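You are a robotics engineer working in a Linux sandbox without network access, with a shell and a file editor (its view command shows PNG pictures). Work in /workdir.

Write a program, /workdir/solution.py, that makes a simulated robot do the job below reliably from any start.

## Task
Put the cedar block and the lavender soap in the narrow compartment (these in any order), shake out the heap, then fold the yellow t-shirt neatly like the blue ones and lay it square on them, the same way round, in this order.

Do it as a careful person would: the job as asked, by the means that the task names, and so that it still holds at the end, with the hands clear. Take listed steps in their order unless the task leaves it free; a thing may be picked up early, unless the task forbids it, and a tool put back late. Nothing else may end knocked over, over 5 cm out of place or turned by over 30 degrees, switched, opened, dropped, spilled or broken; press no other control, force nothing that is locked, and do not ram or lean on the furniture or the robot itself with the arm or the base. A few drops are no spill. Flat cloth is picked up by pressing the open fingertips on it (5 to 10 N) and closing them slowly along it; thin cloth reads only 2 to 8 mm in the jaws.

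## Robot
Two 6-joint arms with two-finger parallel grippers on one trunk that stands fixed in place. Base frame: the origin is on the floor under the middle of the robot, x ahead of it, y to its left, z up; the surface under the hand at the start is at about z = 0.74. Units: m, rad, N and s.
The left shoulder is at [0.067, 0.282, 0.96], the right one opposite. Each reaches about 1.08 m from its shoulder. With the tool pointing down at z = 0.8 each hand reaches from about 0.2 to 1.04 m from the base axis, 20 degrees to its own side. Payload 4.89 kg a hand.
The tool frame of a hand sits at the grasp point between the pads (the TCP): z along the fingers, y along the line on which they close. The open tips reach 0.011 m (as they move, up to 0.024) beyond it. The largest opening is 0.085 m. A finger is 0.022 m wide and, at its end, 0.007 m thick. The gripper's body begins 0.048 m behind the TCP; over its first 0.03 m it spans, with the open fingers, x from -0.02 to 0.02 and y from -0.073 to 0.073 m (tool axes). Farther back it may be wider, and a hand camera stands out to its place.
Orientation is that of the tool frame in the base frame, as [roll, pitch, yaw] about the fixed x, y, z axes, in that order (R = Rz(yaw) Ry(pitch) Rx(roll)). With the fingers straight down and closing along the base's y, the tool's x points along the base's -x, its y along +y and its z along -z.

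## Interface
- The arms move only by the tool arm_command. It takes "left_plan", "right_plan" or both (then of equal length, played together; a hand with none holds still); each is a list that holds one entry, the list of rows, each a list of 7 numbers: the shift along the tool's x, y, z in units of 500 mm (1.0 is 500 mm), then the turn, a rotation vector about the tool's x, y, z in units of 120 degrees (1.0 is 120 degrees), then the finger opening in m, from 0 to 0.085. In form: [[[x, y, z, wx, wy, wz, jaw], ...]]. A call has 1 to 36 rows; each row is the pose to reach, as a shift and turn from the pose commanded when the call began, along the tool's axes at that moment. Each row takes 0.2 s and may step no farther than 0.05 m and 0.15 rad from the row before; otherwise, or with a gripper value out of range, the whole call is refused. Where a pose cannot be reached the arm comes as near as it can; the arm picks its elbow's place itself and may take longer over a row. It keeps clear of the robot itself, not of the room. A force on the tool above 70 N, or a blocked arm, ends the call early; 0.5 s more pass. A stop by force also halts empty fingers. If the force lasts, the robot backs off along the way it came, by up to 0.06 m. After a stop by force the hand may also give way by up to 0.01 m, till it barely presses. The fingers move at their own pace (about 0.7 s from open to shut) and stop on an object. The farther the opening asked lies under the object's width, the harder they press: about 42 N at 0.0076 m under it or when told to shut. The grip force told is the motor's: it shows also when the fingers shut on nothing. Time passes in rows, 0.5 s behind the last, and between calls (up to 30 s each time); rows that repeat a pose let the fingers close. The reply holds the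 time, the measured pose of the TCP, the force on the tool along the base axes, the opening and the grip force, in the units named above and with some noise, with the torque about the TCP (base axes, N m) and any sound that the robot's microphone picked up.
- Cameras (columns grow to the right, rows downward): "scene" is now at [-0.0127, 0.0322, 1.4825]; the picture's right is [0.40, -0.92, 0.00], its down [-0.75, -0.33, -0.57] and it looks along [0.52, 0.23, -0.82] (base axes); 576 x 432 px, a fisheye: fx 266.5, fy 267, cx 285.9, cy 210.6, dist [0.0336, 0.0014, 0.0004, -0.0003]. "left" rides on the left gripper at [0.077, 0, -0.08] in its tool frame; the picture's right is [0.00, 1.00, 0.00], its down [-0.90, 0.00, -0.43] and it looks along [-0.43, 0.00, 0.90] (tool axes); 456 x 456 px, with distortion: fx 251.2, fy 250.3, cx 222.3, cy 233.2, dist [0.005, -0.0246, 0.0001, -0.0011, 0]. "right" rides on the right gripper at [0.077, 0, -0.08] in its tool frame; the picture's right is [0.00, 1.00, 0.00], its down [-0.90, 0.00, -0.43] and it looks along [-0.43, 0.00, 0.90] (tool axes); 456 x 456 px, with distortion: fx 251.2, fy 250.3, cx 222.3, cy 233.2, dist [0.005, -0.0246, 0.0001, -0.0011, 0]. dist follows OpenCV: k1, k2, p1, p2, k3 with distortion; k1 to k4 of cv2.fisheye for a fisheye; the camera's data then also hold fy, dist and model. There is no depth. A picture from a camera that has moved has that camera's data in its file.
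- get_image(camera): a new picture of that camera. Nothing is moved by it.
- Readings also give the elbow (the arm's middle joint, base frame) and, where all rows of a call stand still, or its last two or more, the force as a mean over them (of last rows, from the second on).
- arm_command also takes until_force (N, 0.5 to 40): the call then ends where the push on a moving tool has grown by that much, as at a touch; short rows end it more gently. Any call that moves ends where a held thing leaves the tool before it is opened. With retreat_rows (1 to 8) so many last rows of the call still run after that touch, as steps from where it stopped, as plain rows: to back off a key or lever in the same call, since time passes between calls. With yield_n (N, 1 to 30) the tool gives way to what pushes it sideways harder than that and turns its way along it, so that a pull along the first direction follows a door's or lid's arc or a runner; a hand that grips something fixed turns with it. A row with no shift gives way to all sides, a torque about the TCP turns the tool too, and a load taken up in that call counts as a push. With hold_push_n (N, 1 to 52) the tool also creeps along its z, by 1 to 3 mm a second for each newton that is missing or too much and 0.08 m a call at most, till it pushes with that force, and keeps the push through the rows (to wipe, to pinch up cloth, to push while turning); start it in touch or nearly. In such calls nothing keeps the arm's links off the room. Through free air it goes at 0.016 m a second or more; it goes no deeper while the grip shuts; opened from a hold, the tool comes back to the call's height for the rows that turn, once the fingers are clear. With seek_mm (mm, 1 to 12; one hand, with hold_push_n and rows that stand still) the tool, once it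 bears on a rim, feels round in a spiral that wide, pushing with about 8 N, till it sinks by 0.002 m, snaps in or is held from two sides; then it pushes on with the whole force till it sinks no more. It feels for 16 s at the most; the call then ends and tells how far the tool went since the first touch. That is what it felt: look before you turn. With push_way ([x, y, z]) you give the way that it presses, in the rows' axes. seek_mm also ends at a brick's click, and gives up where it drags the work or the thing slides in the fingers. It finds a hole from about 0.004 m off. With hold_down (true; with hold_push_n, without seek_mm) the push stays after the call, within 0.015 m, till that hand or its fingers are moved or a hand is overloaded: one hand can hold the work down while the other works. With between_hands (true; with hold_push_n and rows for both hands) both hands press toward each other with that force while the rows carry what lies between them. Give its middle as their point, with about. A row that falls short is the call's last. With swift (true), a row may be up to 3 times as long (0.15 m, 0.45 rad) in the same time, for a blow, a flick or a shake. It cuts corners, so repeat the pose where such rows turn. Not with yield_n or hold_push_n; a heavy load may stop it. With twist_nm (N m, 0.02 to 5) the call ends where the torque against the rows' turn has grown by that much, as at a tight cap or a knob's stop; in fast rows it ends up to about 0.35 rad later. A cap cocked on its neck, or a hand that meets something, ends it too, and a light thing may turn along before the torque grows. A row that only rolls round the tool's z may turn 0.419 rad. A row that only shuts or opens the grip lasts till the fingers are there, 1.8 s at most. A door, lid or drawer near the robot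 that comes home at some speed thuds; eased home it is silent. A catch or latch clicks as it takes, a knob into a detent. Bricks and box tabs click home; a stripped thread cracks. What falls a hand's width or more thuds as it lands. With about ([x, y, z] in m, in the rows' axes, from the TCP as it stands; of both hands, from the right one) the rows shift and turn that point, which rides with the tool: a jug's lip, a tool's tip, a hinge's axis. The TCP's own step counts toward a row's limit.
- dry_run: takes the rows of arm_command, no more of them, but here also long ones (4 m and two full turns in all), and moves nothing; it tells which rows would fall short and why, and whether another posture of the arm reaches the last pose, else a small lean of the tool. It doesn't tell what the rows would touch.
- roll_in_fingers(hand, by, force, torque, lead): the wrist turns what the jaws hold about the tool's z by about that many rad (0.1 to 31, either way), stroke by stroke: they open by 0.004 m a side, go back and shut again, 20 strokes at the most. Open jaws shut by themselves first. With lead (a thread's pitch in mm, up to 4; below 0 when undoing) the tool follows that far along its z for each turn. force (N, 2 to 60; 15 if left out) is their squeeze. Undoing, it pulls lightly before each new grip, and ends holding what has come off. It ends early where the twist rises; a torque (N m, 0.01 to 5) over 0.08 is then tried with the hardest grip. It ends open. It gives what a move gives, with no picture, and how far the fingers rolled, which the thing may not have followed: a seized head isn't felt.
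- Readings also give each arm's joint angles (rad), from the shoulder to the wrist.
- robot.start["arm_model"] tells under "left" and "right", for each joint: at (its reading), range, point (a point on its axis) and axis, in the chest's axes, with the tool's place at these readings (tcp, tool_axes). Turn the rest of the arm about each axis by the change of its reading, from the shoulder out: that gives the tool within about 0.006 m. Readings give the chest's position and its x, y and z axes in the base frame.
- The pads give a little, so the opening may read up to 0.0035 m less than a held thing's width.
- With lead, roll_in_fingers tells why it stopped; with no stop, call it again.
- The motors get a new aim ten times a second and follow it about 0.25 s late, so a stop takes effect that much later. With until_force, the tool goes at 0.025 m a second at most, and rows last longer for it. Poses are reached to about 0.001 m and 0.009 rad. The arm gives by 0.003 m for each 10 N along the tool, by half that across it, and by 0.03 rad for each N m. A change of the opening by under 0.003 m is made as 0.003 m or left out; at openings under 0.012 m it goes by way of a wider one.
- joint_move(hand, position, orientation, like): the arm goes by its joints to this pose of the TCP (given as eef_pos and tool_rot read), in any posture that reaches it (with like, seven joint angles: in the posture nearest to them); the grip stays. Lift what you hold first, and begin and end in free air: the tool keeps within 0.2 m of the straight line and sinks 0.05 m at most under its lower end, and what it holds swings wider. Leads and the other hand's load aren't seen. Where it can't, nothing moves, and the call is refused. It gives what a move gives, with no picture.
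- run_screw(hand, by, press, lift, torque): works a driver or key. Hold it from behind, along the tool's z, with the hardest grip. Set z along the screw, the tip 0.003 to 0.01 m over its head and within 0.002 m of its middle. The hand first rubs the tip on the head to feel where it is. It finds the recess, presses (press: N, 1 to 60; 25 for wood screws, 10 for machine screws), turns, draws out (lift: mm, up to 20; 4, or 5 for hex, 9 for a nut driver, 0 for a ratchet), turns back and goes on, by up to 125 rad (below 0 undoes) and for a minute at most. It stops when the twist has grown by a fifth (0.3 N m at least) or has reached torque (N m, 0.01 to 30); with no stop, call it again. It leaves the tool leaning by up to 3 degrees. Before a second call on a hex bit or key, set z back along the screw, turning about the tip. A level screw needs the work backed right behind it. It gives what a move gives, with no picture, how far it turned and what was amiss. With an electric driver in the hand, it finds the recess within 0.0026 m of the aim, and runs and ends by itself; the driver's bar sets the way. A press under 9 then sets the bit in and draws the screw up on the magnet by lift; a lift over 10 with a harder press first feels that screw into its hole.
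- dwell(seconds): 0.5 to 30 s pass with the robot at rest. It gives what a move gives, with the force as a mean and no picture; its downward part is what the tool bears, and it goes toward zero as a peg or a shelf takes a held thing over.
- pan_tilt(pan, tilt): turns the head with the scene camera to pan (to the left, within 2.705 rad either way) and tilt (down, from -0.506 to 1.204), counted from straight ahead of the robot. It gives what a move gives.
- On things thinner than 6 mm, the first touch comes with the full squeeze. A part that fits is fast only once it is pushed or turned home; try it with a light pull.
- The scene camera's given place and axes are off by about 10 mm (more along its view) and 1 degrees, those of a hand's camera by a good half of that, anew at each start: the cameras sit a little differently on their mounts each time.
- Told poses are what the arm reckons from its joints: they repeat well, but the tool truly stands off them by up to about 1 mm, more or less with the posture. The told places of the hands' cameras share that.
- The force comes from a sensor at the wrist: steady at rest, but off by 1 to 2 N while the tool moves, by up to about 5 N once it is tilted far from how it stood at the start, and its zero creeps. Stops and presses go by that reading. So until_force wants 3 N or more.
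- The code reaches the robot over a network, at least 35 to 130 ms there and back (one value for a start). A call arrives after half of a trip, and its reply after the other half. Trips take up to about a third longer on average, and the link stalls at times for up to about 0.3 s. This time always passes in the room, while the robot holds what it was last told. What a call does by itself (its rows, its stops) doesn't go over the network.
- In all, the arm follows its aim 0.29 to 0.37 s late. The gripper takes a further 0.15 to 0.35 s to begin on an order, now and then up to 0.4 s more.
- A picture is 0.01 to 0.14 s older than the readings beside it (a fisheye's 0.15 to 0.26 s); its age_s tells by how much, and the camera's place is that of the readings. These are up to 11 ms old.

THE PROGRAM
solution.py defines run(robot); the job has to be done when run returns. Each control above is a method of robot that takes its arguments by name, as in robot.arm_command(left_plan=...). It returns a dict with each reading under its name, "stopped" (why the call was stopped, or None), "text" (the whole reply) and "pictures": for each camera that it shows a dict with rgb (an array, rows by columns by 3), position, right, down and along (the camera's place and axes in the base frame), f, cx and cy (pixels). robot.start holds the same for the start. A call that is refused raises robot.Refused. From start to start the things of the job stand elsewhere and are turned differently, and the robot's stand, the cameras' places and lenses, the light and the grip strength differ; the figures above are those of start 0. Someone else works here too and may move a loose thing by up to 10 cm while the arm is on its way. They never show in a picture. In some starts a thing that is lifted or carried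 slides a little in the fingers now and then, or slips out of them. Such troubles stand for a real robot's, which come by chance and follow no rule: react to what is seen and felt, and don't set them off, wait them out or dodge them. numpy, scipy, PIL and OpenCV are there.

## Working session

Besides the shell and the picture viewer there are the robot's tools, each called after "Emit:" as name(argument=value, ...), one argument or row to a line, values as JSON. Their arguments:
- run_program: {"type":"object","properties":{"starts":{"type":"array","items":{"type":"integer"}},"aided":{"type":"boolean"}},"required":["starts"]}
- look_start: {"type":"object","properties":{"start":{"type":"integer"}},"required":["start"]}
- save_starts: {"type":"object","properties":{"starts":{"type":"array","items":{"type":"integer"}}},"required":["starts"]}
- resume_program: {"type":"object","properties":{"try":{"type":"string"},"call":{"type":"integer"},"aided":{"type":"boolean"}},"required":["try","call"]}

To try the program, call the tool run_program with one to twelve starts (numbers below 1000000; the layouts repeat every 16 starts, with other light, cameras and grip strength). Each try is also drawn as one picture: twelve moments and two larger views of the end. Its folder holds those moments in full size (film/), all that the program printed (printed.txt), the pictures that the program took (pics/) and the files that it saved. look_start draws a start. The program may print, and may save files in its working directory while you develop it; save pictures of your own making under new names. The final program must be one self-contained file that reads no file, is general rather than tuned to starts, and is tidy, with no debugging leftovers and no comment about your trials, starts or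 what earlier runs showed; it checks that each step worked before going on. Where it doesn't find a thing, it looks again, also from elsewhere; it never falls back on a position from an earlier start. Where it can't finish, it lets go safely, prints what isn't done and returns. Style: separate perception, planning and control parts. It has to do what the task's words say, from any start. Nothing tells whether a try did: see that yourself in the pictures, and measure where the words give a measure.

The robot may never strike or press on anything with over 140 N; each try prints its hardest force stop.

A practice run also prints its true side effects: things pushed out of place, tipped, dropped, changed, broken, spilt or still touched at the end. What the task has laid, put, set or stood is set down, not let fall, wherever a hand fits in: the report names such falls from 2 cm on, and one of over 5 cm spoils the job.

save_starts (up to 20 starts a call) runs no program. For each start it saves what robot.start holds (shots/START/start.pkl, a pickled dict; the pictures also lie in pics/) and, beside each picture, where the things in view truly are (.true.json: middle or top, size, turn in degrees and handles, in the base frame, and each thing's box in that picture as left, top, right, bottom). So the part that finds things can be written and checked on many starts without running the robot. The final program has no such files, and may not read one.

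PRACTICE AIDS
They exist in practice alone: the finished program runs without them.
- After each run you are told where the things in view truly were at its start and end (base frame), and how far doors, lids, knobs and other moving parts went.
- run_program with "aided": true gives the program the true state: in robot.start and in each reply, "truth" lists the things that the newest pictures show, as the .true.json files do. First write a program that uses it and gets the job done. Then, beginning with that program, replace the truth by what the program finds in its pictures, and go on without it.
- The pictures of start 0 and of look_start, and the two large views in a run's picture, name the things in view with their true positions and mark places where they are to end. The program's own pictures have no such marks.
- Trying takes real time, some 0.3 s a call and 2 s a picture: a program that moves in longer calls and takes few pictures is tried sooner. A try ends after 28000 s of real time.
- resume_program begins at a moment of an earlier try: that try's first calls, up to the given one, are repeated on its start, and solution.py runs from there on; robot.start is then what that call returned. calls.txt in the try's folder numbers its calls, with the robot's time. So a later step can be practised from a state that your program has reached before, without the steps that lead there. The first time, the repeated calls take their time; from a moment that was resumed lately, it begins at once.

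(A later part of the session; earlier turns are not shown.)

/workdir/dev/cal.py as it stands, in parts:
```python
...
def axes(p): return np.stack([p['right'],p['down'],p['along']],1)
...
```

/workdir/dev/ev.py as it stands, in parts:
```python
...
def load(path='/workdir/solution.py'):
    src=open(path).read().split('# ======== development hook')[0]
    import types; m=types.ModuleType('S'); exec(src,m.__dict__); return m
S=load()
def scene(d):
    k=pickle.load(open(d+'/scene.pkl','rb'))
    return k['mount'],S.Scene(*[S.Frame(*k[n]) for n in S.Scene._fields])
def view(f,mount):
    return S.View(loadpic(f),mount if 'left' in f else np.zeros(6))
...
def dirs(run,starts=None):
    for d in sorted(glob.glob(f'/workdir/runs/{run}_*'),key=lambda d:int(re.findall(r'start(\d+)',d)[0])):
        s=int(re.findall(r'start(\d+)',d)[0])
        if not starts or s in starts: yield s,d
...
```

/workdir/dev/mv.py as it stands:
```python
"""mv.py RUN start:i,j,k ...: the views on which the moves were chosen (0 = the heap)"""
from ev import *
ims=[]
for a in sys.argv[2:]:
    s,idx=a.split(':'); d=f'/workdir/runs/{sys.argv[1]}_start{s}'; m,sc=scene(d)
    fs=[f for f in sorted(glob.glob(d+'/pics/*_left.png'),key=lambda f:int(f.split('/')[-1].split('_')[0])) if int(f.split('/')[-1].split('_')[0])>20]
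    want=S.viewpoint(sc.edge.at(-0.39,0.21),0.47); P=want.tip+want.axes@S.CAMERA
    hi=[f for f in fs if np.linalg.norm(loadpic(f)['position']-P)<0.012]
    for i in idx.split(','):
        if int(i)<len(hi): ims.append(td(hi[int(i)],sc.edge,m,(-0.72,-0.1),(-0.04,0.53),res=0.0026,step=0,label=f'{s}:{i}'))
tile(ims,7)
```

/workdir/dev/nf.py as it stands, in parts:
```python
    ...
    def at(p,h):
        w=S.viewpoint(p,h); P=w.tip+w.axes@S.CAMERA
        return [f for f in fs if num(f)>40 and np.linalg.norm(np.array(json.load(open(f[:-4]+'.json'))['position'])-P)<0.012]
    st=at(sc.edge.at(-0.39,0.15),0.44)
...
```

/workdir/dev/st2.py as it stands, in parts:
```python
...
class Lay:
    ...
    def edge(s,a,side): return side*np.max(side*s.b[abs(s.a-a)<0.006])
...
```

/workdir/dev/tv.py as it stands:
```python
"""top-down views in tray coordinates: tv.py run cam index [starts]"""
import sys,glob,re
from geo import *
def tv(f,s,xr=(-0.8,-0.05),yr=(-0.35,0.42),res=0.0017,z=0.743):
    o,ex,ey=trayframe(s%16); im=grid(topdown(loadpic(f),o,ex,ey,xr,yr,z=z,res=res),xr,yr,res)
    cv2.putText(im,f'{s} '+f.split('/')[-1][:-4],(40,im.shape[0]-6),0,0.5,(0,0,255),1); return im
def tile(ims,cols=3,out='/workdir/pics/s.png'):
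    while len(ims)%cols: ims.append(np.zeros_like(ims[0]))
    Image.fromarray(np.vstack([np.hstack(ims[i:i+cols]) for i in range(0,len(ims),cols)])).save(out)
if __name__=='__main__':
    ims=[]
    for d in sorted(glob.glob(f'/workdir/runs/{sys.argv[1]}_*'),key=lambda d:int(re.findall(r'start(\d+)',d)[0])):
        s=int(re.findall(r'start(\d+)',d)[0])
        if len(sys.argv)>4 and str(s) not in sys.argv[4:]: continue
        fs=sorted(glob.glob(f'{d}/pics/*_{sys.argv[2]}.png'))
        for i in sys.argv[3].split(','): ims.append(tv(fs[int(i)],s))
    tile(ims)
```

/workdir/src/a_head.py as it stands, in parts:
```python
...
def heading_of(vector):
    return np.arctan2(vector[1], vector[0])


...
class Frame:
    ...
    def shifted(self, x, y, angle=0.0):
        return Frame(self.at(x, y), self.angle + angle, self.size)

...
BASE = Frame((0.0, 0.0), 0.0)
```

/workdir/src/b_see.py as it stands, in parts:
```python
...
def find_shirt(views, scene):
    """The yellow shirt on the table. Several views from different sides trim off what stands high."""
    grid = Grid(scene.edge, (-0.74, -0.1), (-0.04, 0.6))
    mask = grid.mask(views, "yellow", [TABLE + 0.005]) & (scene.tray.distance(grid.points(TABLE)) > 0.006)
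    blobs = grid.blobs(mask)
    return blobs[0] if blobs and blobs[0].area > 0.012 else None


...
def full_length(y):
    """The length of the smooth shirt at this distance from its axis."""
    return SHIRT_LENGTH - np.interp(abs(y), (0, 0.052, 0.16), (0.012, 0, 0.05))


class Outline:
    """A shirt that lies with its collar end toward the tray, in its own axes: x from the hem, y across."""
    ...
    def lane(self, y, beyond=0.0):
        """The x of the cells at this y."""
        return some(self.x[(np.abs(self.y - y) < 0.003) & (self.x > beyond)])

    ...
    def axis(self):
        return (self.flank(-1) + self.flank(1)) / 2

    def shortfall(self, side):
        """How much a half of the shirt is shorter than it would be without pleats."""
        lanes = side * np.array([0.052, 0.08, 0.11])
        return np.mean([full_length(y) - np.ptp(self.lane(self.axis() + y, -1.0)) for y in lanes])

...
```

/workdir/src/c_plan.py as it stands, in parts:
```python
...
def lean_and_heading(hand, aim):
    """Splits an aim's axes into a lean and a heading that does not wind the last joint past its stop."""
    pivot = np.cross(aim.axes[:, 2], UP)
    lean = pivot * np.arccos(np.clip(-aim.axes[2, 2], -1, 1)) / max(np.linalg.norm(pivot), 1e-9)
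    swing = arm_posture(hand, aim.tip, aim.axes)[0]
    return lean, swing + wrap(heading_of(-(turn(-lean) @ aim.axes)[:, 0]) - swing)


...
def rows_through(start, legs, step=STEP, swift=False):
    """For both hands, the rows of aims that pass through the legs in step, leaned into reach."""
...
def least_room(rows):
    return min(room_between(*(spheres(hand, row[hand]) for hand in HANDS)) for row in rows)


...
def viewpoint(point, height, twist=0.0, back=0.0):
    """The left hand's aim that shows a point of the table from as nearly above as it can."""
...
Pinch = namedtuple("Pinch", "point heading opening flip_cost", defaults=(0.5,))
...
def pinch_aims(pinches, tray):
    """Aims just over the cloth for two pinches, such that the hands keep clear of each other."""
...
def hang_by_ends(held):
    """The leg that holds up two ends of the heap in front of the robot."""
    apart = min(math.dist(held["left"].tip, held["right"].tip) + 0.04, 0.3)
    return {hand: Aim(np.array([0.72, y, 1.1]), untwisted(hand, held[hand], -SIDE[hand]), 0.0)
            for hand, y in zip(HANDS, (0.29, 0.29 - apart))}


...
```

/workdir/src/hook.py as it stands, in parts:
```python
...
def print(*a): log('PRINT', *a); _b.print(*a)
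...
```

View /workdir/pics/s.png

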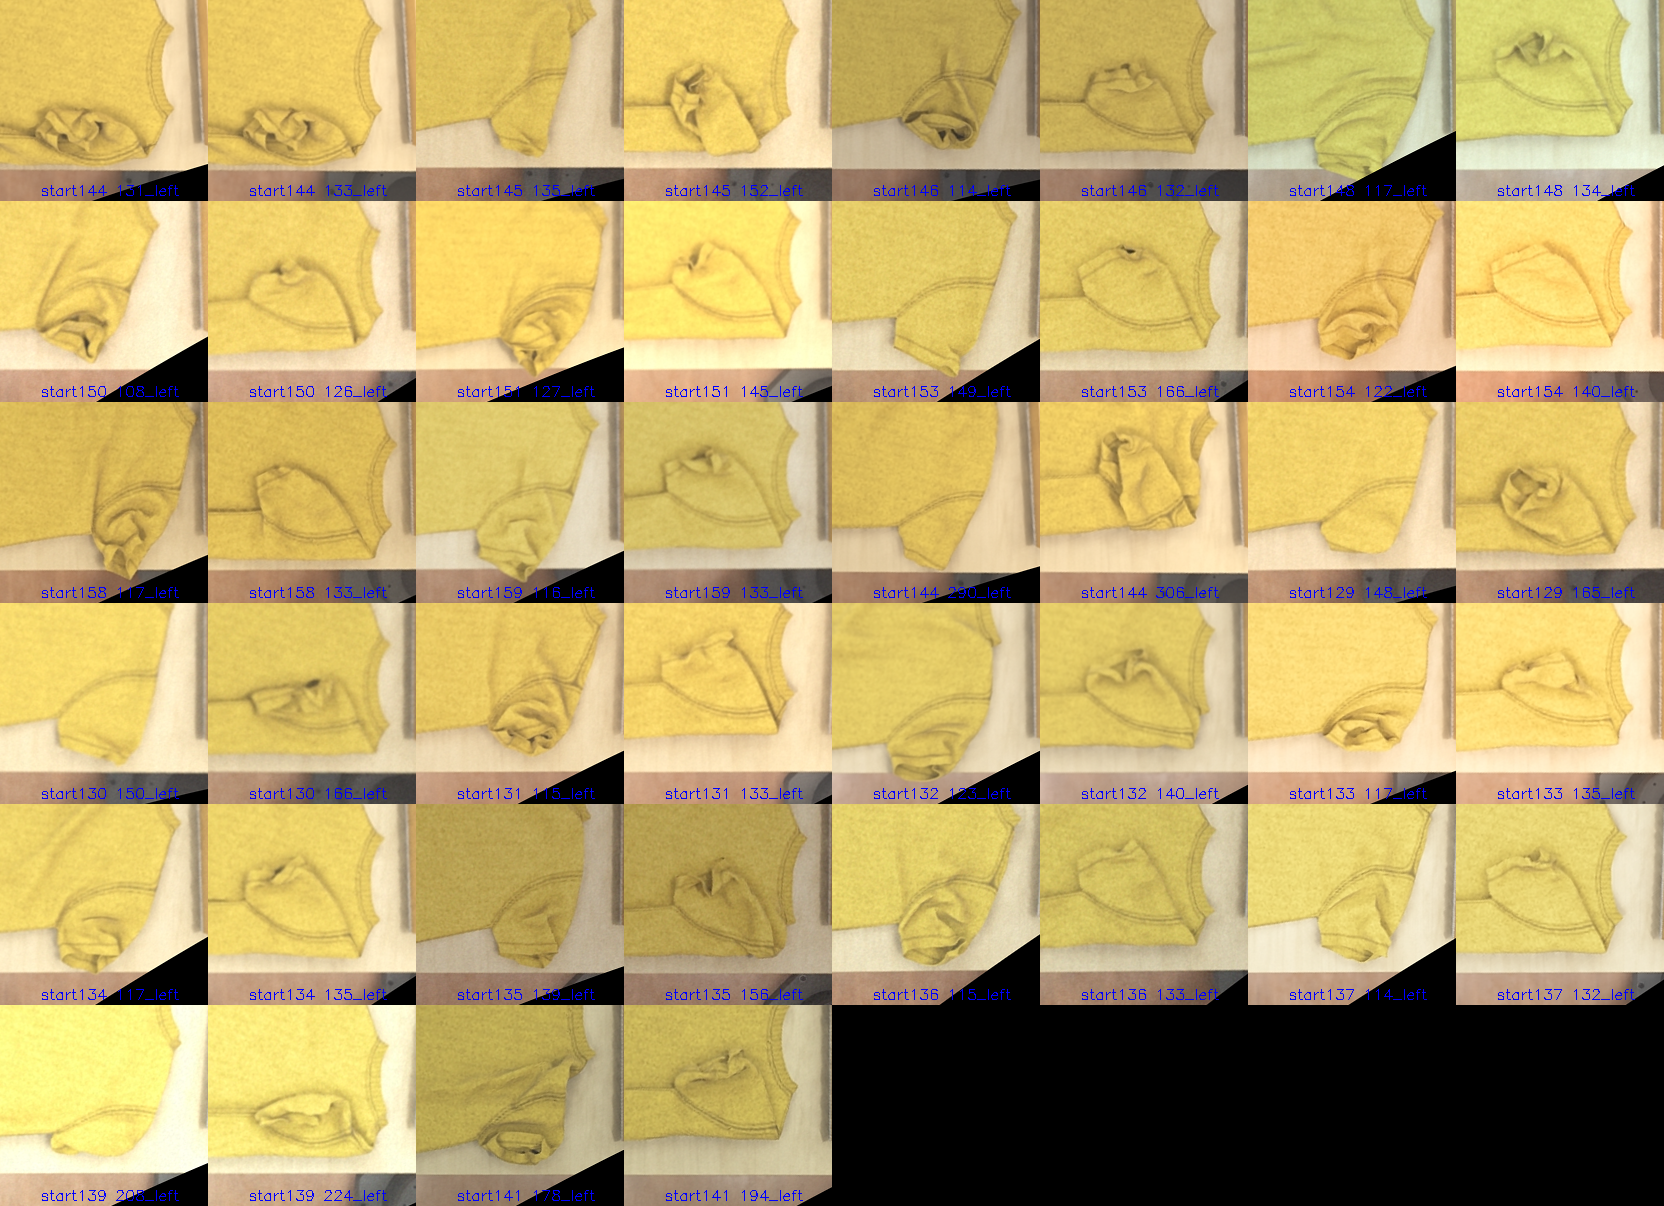

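```bash
cd /workdir/dev; cat ev.py | head -50; for s in 145 144 ; do grep -n "MOVE\|Edges\|PRINT" ../runs/020_start$s/log.txt; done; grep -h "^moves" ../runs/0{16,17,18,19,20}_start*/printed.txt | sort | uniq -c | sort -rn | head -20
```

```text
"""edge-frame top-down views of a run's left pictures, with calibration: ev.py RUN starts 'picture numbers per start as negative indices'"""
import sys,glob,re,pickle,importlib.util
from geo import *
from tv import tile
def load(path='/workdir/solution.py'):
    src=open(path).read().split('# ======== development hook')[0]
    import types; m=types.ModuleType('S'); exec(src,m.__dict__); return m
S=load()
def scene(d):
    k=pickle.load(open(d+'/scene.pkl','rb'))
    return k['mount'],S.Scene(*[S.Frame(*k[n]) for n in S.Scene._fields])
def view(f,mount):
    return S.View(loadpic(f),mount if 'left' in f else np.zeros(6))
def td(f,frame,mount,xr,yr,z=0.745,res=0.0014,step=0.1,label=None):
    v=view(f,mount)
    X,Y=np.meshgrid(np.arange(xr[0],xr[1],res),np.arange(yr[1],yr[0],-res))
    c,r=v.project(frame.at(X,Y,z))
    im=cv2.remap(v.picture['rgb'],c.astype(np.float32),r.astype(np.float32),cv2.INTER_CUBIC)
    if step: im=grid(im,xr,yr,res,step)
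    cv2.putText(im,label or (f.split('/')[-3][4:]+' '+f.split('/')[-1][:-4]),(40,im.shape[0]-6),0,0.5,(0,0,255),1); return im
def dirs(run,starts=None):
    for d in sorted(glob.glob(f'/workdir/runs/{run}_*'),key=lambda d:int(re.findall(r'start(\d+)',d)[0])):
        s=int(re.findall(r'start(\d+)',d)[0])
        if not starts or s in starts: yield s,d
if __name__=='__main__':
    ims=[]
    for s,d in dirs(sys.argv[1],[int(a) for a in sys.argv[3:]]):
        m,sc=scene(d); fs=sorted(glob.glob(d+'/pics/*_left.png'))
        for i in sys.argv[2].split(','): ims.append(td(fs[int(i)],sc.edge,m,(-0.72,-0.08),(-0.05,0.5)))
    tile(ims)
6:PRINT Trying again: the lavender soap has moved
44:   MOVE ends area 0.031 len 0.173 short 0.304 0.285 hem False front False neck True
66:   MOVE side area 0.092 len 0.289 short 0.127 0.129 hem True front False neck False
83:   MOVE stroke area 0.135 len 0.421 short 0.033 0.000 hem True front False neck True
93:   MOVE None area 0.139 len 0.435 short 0.011 -0.012 hem True front False neck True
181:PRINT Edges [-0.116  0.102 -0.112  0.126] pile [0.179 0.215]
182:PRINT Trying again: the folded shirt sticks out by 0.022 m
199:   MOVE ends
223:   MOVE side area 0.098 len 0.344 short 0.110 0.098 hem True front False neck False
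240:PRINT Trying again: the hands would meet
250:   MOVE ends
273:   MOVE ends area 0.080 len 0.283 short 0.239 0.139 hem False front False neck False
297:   MOVE side area 0.090 len 0.310 short 0.114 0.097 hem True front True neck False
316:   MOVE turn area 0.103 len 0.357 short 0.099 0.064 hem False front True neck True
333:   MOVE side area 0.098 len 0.348 short 0.100 0.069 hem True front False neck False
350:   MOVE None area 0.138 len 0.425 short 0.004 0.009 hem True front False neck True
28:   MOVE ends area 0.032 len 0.183 short 0.320 0.273 hem False front False neck False
50:   MOVE side area 0.091 len 0.293 short 0.133 0.133 hem True front False neck False
67:   MOVE stroke area 0.138 len 0.424 short 0.012 -0.007 hem True front False neck True
77:   MOVE None area 0.142 len 0.437 short -0.008 -0.016 hem True front False neck True
92:PRINT Trying again: the right hand holds no cloth
136:PRINT Edges [-0.118  0.102 -0.118  0.122] pile [0.179 0.217]
137:PRINT Trying again: the folded shirt sticks out by 0.023 m
154:   MOVE ends
178:   MOVE ends area 0.105 len 0.350 short 0.097 0.063 hem False front False neck False
202:   MOVE side area 0.103 len 0.329 short 0.097 0.092 hem True front False neck False
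219:   MOVE stroke area 0.120 len 0.388 short 0.064 0.027 hem True front False neck False
229:   MOVE stroke area 0.124 len 0.402 short 0.048 0.014 hem True front False neck False
239:   MOVE stroke area 0.125 len 0.410 short 0.039 0.007 hem True front False neck False
249:   MOVE side area 0.126 len 0.417 short 0.031 0.003 hem True front False neck False
266:   MOVE stroke area 0.128 len 0.402 short 0.040 0.014 hem True front False neck True
276:   MOVE None area 0.131 len 0.416 short 0.017 0.006 hem True front False neck True
333:PRINT Edges [-0.12   0.094 -0.112  0.126] pile [0.179 0.218]
334:PRINT Trying again: the folded shirt sticks out by 0.026 m
351:   MOVE ends
     18 moves ends side stroke
      6 moves ends side
      3 moves ends side stroke stroke stroke side
      3 moves ends side stroke stroke
      2 moves failed ends side stroke
      2 moves ends side stroke stroke stroke side stroke stroke stroke side
      2 moves ends side pull
      1 moves ends side turn side turn side
      1 moves ends side turn side stroke stroke stroke side stroke stroke stroke ends ends side
      1 moves ends side stroke stroke stroke side failed ends side turn side
      1 moves ends side stroke stroke side stroke side stroke ends side
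      1 moves ends side stroke side stroke stroke side
      1 moves ends side stroke side stroke
      1 moves ends side stroke side
      1 moves ends side pull pull side pull pull side pull pull side
      1 moves ends side pull pull side pull
      1 moves ends side pull pull side
      1 moves ends failed ends side stroke stroke turn side
      1 moves ends failed ends ends side turn side
      1 moves ends ends side stroke stroke stroke side stroke
```

```bash
cd /workdir/dev; cat > acc.py <<'E'
"""acc.py RUNS: profiles of the shirt as it was accepted for folding"""
from ev import *
import json
def num(f): return int(f.split('/')[-1].split('_')[0])
np.set_printoptions(precision=0,suppress=True,linewidth=200,formatter={'float':lambda v:'%4.0f'%v})
ims=[]
for run in sys.argv[1:]:
  for s,d in dirs(run):
    try: m,sc=scene(d)
    except Exception: continue
    fs=sorted(glob.glob(d+'/pics/*_left.png'),key=num)
    pos={f:np.array(json.load(open(f[:-4]+'.json'))['position']) for f in fs}
    def at(p,h):
        w=S.viewpoint(p,h); P=w.tip+w.axes@S.CAMERA
        return [f for f in fs if num(f)>40 and np.linalg.norm(pos[f]-P)<0.012]
    hi=at(sc.edge.at(-0.39,0.21),0.47); pre=at(sc.edge.at(-0.39,0.2),0.44)
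    for f in hi:
        i=fs.index(f)
        if i+1<len(fs) and fs[i+1] in pre:
            v=view(f,m); b=S.find_shirt([v],sc); o=S.Outline(b,sc.edge); ax=o.axis()
            def prof(side):
                r=[]
                for y in (0.052,0.08,0.11,0.13):
                    r.append(S.full_length(y)-np.ptp(o.lane(ax+side*y,-1.0)))
                return np.array(r)*1000
            def area(side): return ((side*(o.y-ax)>0.09)&(o.x>0.24)).sum()*b.pitch**2*1e4
            print(run,s,num(f),'near',prof(-1),'far',prof(1),'area %.0f %.0f'%(area(-1),area(1)),'short %.0f'%(1000*o.shortfall(-1)))
E
python acc.py 016 017 018 019 020; grep -H Edges ../runs/0{16,17,18,19,20}_start*/printed.txt | sed 's/..\/runs\///; s/\/printed.txt//'
```

```text
016 81 113 near [  23   18   15   12] far [  28   10   16   22] area 151 162 short 19
016 82 126 near [  40   31   23   22] far [  56   53   39   48] area 98 118 short 31
016 83 140 near [  36   25   14   13] far [  51   47   36   39] area 132 127 short 25
016 84 125 near [  35   32   22   17] far [  39   32   14   39] area 87 141 short 29
016 86 102 near [  28   23   17   12] far [  32   25   11   16] area 113 176 short 23
016 87 170 near [  33   24   14    8] far [  39   34   12   12] area 122 173 short 23
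016 89 125 near [  43   28   16   15] far [  53   50   50   43] area 132 128 short 29
016 92 116 near [  37   36   18   15] far [  23   -4    2    5] area 117 191 short 31
016 93 149 near [  33   25   19   13] far [  50   44   33   30] area 112 105 short 26
017 96 103 near [  25   22   15    9] far [  13  -14   -7   -3] area 123 208 short 21
017 97 160 near [ -14   -4   -4    9] far [   2    2    6    1] area 134 163 short -7
017 98 104 near [  28   23   23   24] far [   4   -7   -7   -6] area 120 189 short 24
017 99 224 near [  13   16   11    4] far [   8    4   -0   -1] area 111 179 short 13
017 101 149 near [  11    6    4    1] far [   5   -4    0   -3] area 117 202 short 7
017 102 171 near [  39   39    5   36] far [  46   39   19   28] area 114 130 short 28
017 104 112 near [  16   18   16   15] far [  16   -5   -8   -1] area 118 206 short 17
017 105 116 near [  14   15   12   11] far [  -1    0    0    1] area 158 161 short 14
017 107 103 near [   8    8   10    6] far [   0   -8   -6   -7] area 121 192 short 9
017 109 128 near [   9   -2   17   23] far [  20   24   35   45] area 162 86 short 8
017 111 114 near [  14   21   23   21] far [   3   -9   -9   -6] area 136 203 short 19
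018 112 125 near [  -2   -3   -3    1] far [ -10  -12  -10  -10] area 139 192 short -3
018 114 110 near [  -4   -3   -3   -2] far [  -6  -13  -13   -8] area 162 194 short -3
018 115 186 near [  10    5    1   -2] far [   2   -5   -5   -8] area 158 195 short 5
018 116 134 near [   8   -0   -9  -10] far [  -8   -8   -5   -2] area 148 163 short -0
018 117 130 near [   2   -1   -3   -5] far [  -0  -11  -13  -17] area 144 193 short -0
018 118 113 near [  -1    0    8   11] far [   3    0    8   13] area 152 149 short 3
018 119 144 near [   3    2    2   -1] far [  -7   -8  -10  -13] area 155 199 short 2
018 120 187 near [  -2   -3   -6   -5] far [   2   -9   -8  -10] area 163 194 short -4
018 122 135 near [  -1    7   17   24] far [  11   -8   -1    2] area 108 170 short 8
018 125 132 near [  -1    6    8   11] far [  -1  -16   -6   -7] area 124 185 short 4
018 126 191 near [   1    6    5   -9] far [   5    1   -3   -6] area 157 172 short 4
019 128 114 near [  12    1   -4   -6] far [   0  -18  -12   -9] area 141 207 short 3
019 129 146 near [  -6   -2   -3   -2] far [  -7   -8   -9   -8] area 151 178 short -4
019 130 148 near [   0   -3   -4   -6] far [  -2  -11  -14  -15] area 171 200 short -2
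019 131 113 near [  -1   -6   -2   -2] far [  -5  -14  -12  -11] area 136 194 short -3
019 131 630 near [  19   15   13   -5] far [  15   -7   -3   -1] area 114 185 short 15
019 132 121 near [   6   -3   -6   -4] far [   6  -10    4   11] area 137 140 short -1
019 133 115 near [   1   -7   -7  -12] far [  -3  -23  -13  -12] area 132 189 short -4
019 133 305 near [   1   -6  -10   -7] far [   1   -2   13   21] area 143 151 short -5
019 134 115 near [  11    9   12   19] far [   8   -8    8   19] area 140 156 short 11
019 134 428 near [  22   11   11    8] far [  22    5   -4    2] area 136 192 short 15
019 135 137 near [   6    5    2   -1] far [  -6  -10   -9   -7] area 159 185 short 4
019 135 251 near [   2   -1   -3   -2] far [   2   -5   -1   -4] area 97 168 short -1
019 135 757 near [  13   13    9    3] far [  19    0   -1    4] area 130 191 short 12
019 136 113 near [   4    1    3    2] far [   2  -23  -15   -8] area 134 189 short 3
019 137 112 near [  -6   -8   -6    1] far [  -6  -12  -10   -8] area 164 188 short -7
019 139 206 near [   4   -1   -1   -6] far [  -2    1   -1   -2] area 127 186 short 0
019 139 875 near [  -0    3   -1   -2] far [  -4   -9  -14  -17] area 166 188 short 1
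019 141 176 near [  -3   18   17    9] far [ -14  -10  -14  -17] area 111 189 short 11
020 144 112 near [ -11   -8   -6   -5] far [ -11  -18  -18  -14] area 144 200 short -8
020 144 288 near [  23   16   10   15] far [   7    6    5    5] area 127 157 short 17
020 145 133 near [  -4   18   19   19] far [ -13  -11  -11   -8] area 126 188 short 11
020 145 352 near [   4    1    5    4] far [  12    8    8   11] area 152 176 short 4
020 146 112 near [  -1   -5   -0    1] far [  -6  -16  -12  -11] area 136 200 short -2
020 148 114 near [  -3  -10   -2    3] far [  17    8   13   17] area 148 140 short -5
020 150 106 near [   6   10   12   15] far [   8    6   10   11] area 126 172 short 9
020 150 281 near [  17    5    2    0] far [   4    6   -2   -5] area 163 186 short 8
020 151 125 near [  -7  -11   -8   -2] far [ -13  -11   -9   -7] area 150 179 short -9
020 153 147 near [  -7   -4   -6   -7] far [  -7   -6   -7  -10] area 181 187 short -6
020 154 120 near [  -7   -6   -4   -3] far [  -9  -15  -11  -11] area 154 190 short -6
020 158 114 near [   7    7    6   15] far [  10   -8   -2    5] area 138 170 short 7
020 159 113 near [  -1   -0    0   -1] far [   1  -18  -14  -11] area 142 206 short -0
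016_start81:Edges: [-0.09   0.092 -0.118  0.108]
016_start82:Edges: [-0.094  0.098 -0.114  0.118]
016_start83:Edges: [-0.094  0.114 -0.124  0.12 ]
016_start84:Edges: [-0.102  0.096 -0.112  0.118]
016_start86:Edges: [-0.098  0.104 -0.116  0.128]
016_start87:Edges: [-0.112  0.092 -0.11   0.124]
016_start89:Edges: [-0.1    0.108 -0.112  0.116]
016_start92:Edges: [-0.11   0.096 -0.116  0.124]
016_start93:Edges: [-0.094  0.096 -0.12   0.11 ]
017_start101:Edges: [-0.086  0.094 -0.122  0.118]
017_start102:Edges: [-0.094  0.088 -0.096  0.116]
017_start104:Edges: [-0.088  0.102 -0.118  0.124]
017_start109:Edges: [-0.096  0.084 -0.112  0.12 ]
017_start111:Edges: [-0.114  0.092 -0.12   0.124]
017_start97:Edges: [-0.096  0.094 -0.108  0.126]
017_start98:Edges: [-0.1    0.09  -0.114  0.124]
017_start99:Edges: [-0.09   0.086 -0.11   0.104]
018_start112:Edges: [-0.092  0.096 -0.112  0.12 ]
018_start114:Edges: [-0.09   0.102 -0.112  0.122]
018_start115:Edges: [-0.092  0.09  -0.108  0.12 ]
018_start116:Edges: [-0.102  0.09  -0.11   0.122]
018_start117:Edges: [-0.096  0.102 -0.108  0.124]
018_start118:Edges: [-0.098  0.094 -0.112  0.106]
018_start119:Edges: [-0.09   0.096 -0.112  0.118]
018_start120:Edges: [-0.112  0.094 -0.118  0.102]
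018_start122:Edges: [-0.112  0.092 -0.112  0.118]
018_start125:Edges: [-0.1    0.088 -0.106  0.12 ]
018_start126:Edges: [-0.086  0.104 -0.102  0.12 ]
019_start129:Edges [-0.096  0.09  -0.108  0.12 ] pile [0.179 0.216]
019_start130:Edges [-0.088  0.098 -0.108  0.124] pile [0.18  0.217]
019_start131:Edges [-0.09   0.098 -0.106  0.112] pile [0.179 0.218]
019_start132:Edges [-0.098  0.096 -0.108  0.12 ] pile [0.18  0.215]
019_start133:Edges [-0.106  0.102 -0.108  0.126] pile [0.18  0.216]
019_start134:Edges [-0.094  0.096 -0.112  0.11 ] pile [0.179 0.216]
019_start135:Edges [-0.104  0.096 -0.108  0.126] pile [0.18  0.216]
019_start135:Edges [-0.1    0.13  -0.116  0.12 ] pile [0.181 0.216]
019_start135:Edges [-0.104  0.09  -0.106  0.116] pile [0.18  0.215]
019_start136:Edges [-0.092  0.096 -0.116  0.104] pile [0.178 0.216]
019_start137:Edges [-0.1    0.1   -0.114  0.126] pile [0.178 0.218]
019_start139:Edges [-0.094  0.094 -0.112  0.11 ] pile [0.179 0.217]
019_start141:Edges [-0.104  0.098 -0.104  0.124] pile [0.18  0.219]
020_start144:Edges [-0.118  0.102 -0.118  0.122] pile [0.179 0.217]
020_start144:Edges [-0.12   0.094 -0.112  0.126] pile [0.179 0.218]
020_start145:Edges [-0.116  0.102 -0.112  0.126] pile [0.179 0.215]
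020_start146:Edges [-0.088  0.096 -0.116  0.108] pile [0.18  0.217]
020_start148:Edges [-0.092  0.09  -0.11   0.122] pile [0.179 0.215]
020_start150:Edges [-0.094  0.084 -0.11   0.118] pile [0.18  0.216]
020_start151:Edges [-0.094  0.092 -0.1    0.122] pile [0.18  0.215]
020_start153:Edges [-0.106  0.086 -0.11   0.122] pile [0.178 0.216]
020_start154:Edges [-0.102  0.086 -0.112  0.104] pile [0.179 0.216]
020_start158:Edges [-0.096  0.092 -0.116  0.108] pile [0.181 0.217]
020_start159:Edges [-0.1    0.094 -0.114  0.12 ] pile [0.179 0.215]
```

```bash
cd /workdir/dev; sed -n 95,104p ../runs/020_start157/log.txt | cut -c1-330; echo; sed -n 178,188p ../runs/020_start157/log.txt | cut -c1-260; grep -n "" ../runs/020_start157/calls.txt | sed -n 118,135p; python mv.py 020 157:0,1,2,3,4,5,6,7,8,9,10,11,12,13,14,15 145:2,3 
```

```text
PRINT Trying again: a move was refused (row 1 steps farther than a row can; nothing moved)
   ROOM 0.012 recover
t=216.0 real=1321 recover n=2 {} l:[0.914 0.204 0.766] F[ 1.  0. -0.] gap 0.0041 r:[0.694 0.176 0.769] F[ 0. -0.  1.] gap 0.0036  
   ROOM 0.012 recover
t=217.5 real=1338 recover n=1 {} l:[0.914 0.204 0.765] F[ 0. -0. -0.] gap 0.0400 r:[0.694 0.176 0.768] F[ 0. -0.  1.] gap 0.0405  
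   ROOM 0.011 recover
t=219.0 real=1350 recover n=4 {} l:[0.915 0.204 0.919] F[ 0. -0. -1.] gap 0.0400 r:[0.694 0.176 0.92 ] F[-0. -1.  0.] gap 0.0405  
t=227.3 real=1359 see_shirt n=36 {} l:[0.83  0.177 1.111] F[ 1. -0.  0.] gap 0.0853 r:[ 0.441 -0.62   0.98 ] F[ 1. -1.  1.] gap 0.0405  
   TRUE see_shirt [-0.269 -0.004  0.762] [-0.399  0.237  0.765] [-0.201  0.426  0.745] [-0.427  0.169  0.753] [-0.275  0.227  0.742] open 0.39 top 0.778 corners [-0.453  0.155] [-0.252 -0.006] [-0.192  0.437] [-0.211  0.439]
   OUTLINE shake_out hem [-0.348  0.077] ang 45.8 len 0.368 area 0.0557 neck False [-0.124 -0.092 -0.063 -0.035 -0.002  0.026  0.045  0.079  0.106] [0.162 0.168 0.168 0.16  0.138 0.135 0.12  0.127 0.146]

   MOVE ends area 0.051 len 0.423 short 0.254 0.235 hem False front False neck False
t=338.5 real=2284 shake_by_ends n=8 {} l:[0.73  0.176 0.993] F[ 0. -0.  0.] gap 0.0853 r:[ 0.44  -0.62   0.981] F[ 0. -0.  1.] gap 0.0300  
   TRUE shake_by_ends [-0.533  0.031  0.751] [-0.26   0.018  0.751] [-0.187  0.313  0.761] [-0.33  -0.048  0.724] [-0.345  0.149  0.75 ] open 0.38 top 0.776 corners [-0.54   0.032] [-0.316 -0.065] [-0.179  0.322] [-0.209  0.327]
t=341.0 real=2289 shake_by_ends n=8 {} l:[0.821 0.187 0.984] F[ 0. -0. -0.] gap 0.0853 r:[ 0.44 -0.62  0.98] F[ 0. -0.  1.] gap 0.0300  
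   TRUE shake_by_ends [-0.533  0.031  0.751] [-0.26   0.018  0.751] [-0.187  0.313  0.761] [-0.33  -0.048  0.724] [-0.345  0.149  0.75 ] open 0.38 top 0.776 corners [-0.54   0.032] [-0.316 -0.065] [-0.179  0.322] [-0.209  0.327]
   PINCH left [-0.521  0.048] twist -0.00 tilt 0.00 right [-0.308 -0.019] twist -0.00 tilt 0.05
t=347.7 real=2299 shake_by_ends n=21 {} l:[0.909 0.376 0.857] F[ 1. -1. -0.] gap 0.0332 r:[0.655 0.246 0.859] F[ 1. -1.  0.] gap 0.0356  
t=349.3 real=2307 shake_by_ends n=4 {} l:[0.881 0.362 0.749] F[ 1. -0. -0.] gap 0.0332 r:[0.686 0.259 0.748] F[ 1. -1.  1.] gap 0.0360  
t=351.2 real=2331 shake_by_ends n=6 {'hold_push_n': 7} l:[0.882 0.361 0.742] F[-0. -1.  6.] gap 0.0336 r:[0.686 0.259 0.745] F[ 0. -2.  5.] gap 0.0360  
t=353.5 real=2360 shake_by_ends n=1 {'hold_push_n': 7} l:[0.882 0.362 0.743] F[ 1. -0.  7.] gap 0.0048 r:[0.686 0.26  0.732] F[ 0. -0.  0.] gap 0.0000  
PRINT Trying again: the right hand holds no cloth
118:118 248.3 s arm_command
119:119 249.5 s arm_command
120:120 251.0 s arm_command
121:121 252.5 s arm_command
122:122 260.8 s arm_command
123:123 260.8 s get_image
124:124 263.5 s arm_command
125:125 263.6 s get_image
126:126 266.0 s arm_command
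127:127 266.1 s get_image
128:128 272.5 s arm_command
129:129 274.0 s arm_command
130:130 275.9 s arm_command
131:131 278.0 s arm_command
132:132 279.6 s arm_command
133:133 280.7 s arm_command
134:134 282.2 s arm_command
135:135 283.7 s arm_command
```

View /workdir/pics/s.png

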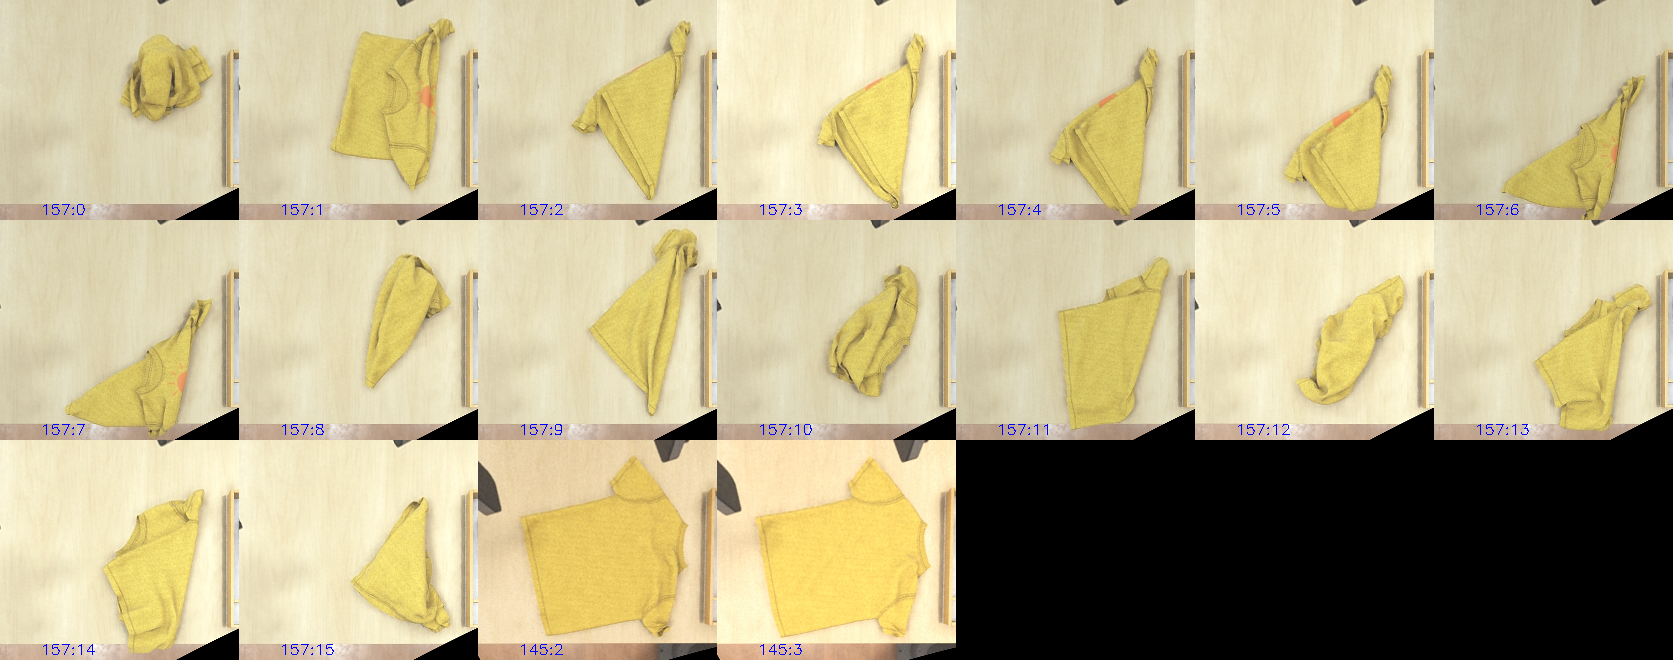

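```bash
cd /workdir/dev; cat > t157.py <<'E'
from ev import *
m,sc=scene('/workdir/runs/020_start157')
l,r=sc.edge.at(-0.45,0.208),sc.edge.at(-0.278,0.048)
inw=S.heading_of(r-l)
g=S.pinch_aims({"left": S.Pinch(l, inw + 0.35, 0.034, 9),"right": S.Pinch(r, inw + np.pi + 0.1, 0.036, 9)}, sc.tray)
h=S.hang_by_ends(g)
print([(k,round(S.lean_and_heading(k,g[k])[1],2),round(S.lean_and_heading(k,h[k])[1],2)) for k in g])
rows=S.rows_through(g,[S.shifted(g,0.08*S.UP-0.02*S.BASE.ex),h]); print(len(rows),S.least_room(rows))
E
python t157.py; for s in 146 148 150 151 153 154 158 159; do grep "TRUE fold_shirt" ../runs/020_start$s/log.txt | tail -1 | cut -c20-; done; cat ed.py
```

```text
[('left', np.float64(-2.66), np.float64(2.14)), ('right', np.float64(0.13), np.float64(1.0))]
38 0.003124529265143755
[-0.021  0.063  0.795] [0.017 0.065 0.796] [0.047 0.051 0.803] [-0.037  0.043  0.802] [0.014 0.104 0.798] open 0.28 top 0.824 corners [-0.087  0.098] [-0.089 -0.109] [ 0.085 -0.111] [0.096 0.105]
[-0.011  0.065  0.795] [0.018 0.066 0.794] [0.053 0.077 0.796] [-0.033  0.041  0.803] [-0.001  0.109  0.788] open 0.27 top 0.83 corners [-0.096  0.102] [-0.088 -0.104] [ 0.083 -0.107] [0.092 0.109]
[-0.023  0.07   0.797] [0.011 0.071 0.796] [0.005 0.073 0.8  ] [0.042 0.025 0.805] [0.    0.113 0.788] open 0.26 top 0.824 corners [-0.083  0.116] [-0.093 -0.104] [ 0.079 -0.104] [0.083 0.105]
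[-0.014  0.06   0.797] [0.024 0.068 0.795] [0.072 0.043 0.808] [-0.061  0.024  0.807] [-0.002  0.118  0.787] open 0.27 top 0.829 corners [-0.093  0.108] [-0.084 -0.101] [ 0.091 -0.099] [0.079 0.115]
[-0.027  0.065  0.802] [0.019 0.073 0.8  ] [0.049 0.056 0.801] [-0.088  0.046  0.799] [-0.002  0.117  0.789] open 0.28 top 0.824 corners [-0.087  0.116] [-0.102 -0.098] [ 0.078 -0.104] [0.087 0.104]
[-0.052  0.069  0.795] [0.031 0.068 0.796] [0.042 0.054 0.804] [-0.03   0.038  0.804] [0.003 0.095 0.788] open 0.27 top 0.831 corners [-0.093  0.105] [-0.107 -0.1  ] [ 0.085 -0.107] [0.079 0.102]
[-0.042  0.068  0.795] [-0.002  0.064  0.795] [0.05  0.064 0.797] [-0.04   0.027  0.801] [0.007 0.108 0.791] open 0.28 top 0.825 corners [-0.089  0.101] [-0.096 -0.112] [ 0.086 -0.104] [0.092 0.101]
[-0.055  0.066  0.793] [0.062 0.071 0.794] [0.022 0.062 0.792] [-0.027  0.038  0.794] [-0.001  0.109  0.788] open 0.3 top 0.825 corners [-0.097  0.109] [-0.102 -0.105] [ 0.091 -0.104] [0.089 0.112]
def sub(path, old, new):
    path='/workdir/src/'+path; s=open(path).read(); assert s.count(old)==1,(path,s.count(old),old[:60]); open(path,'w').write(s.replace(old,new))
def between(path, a, b, new):
    path='/workdir/src/'+path; s=open(path).read(); i=s.index(a); j=s.index(b,i); open(path,'w').write(s[:i]+new+s[j:])
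```

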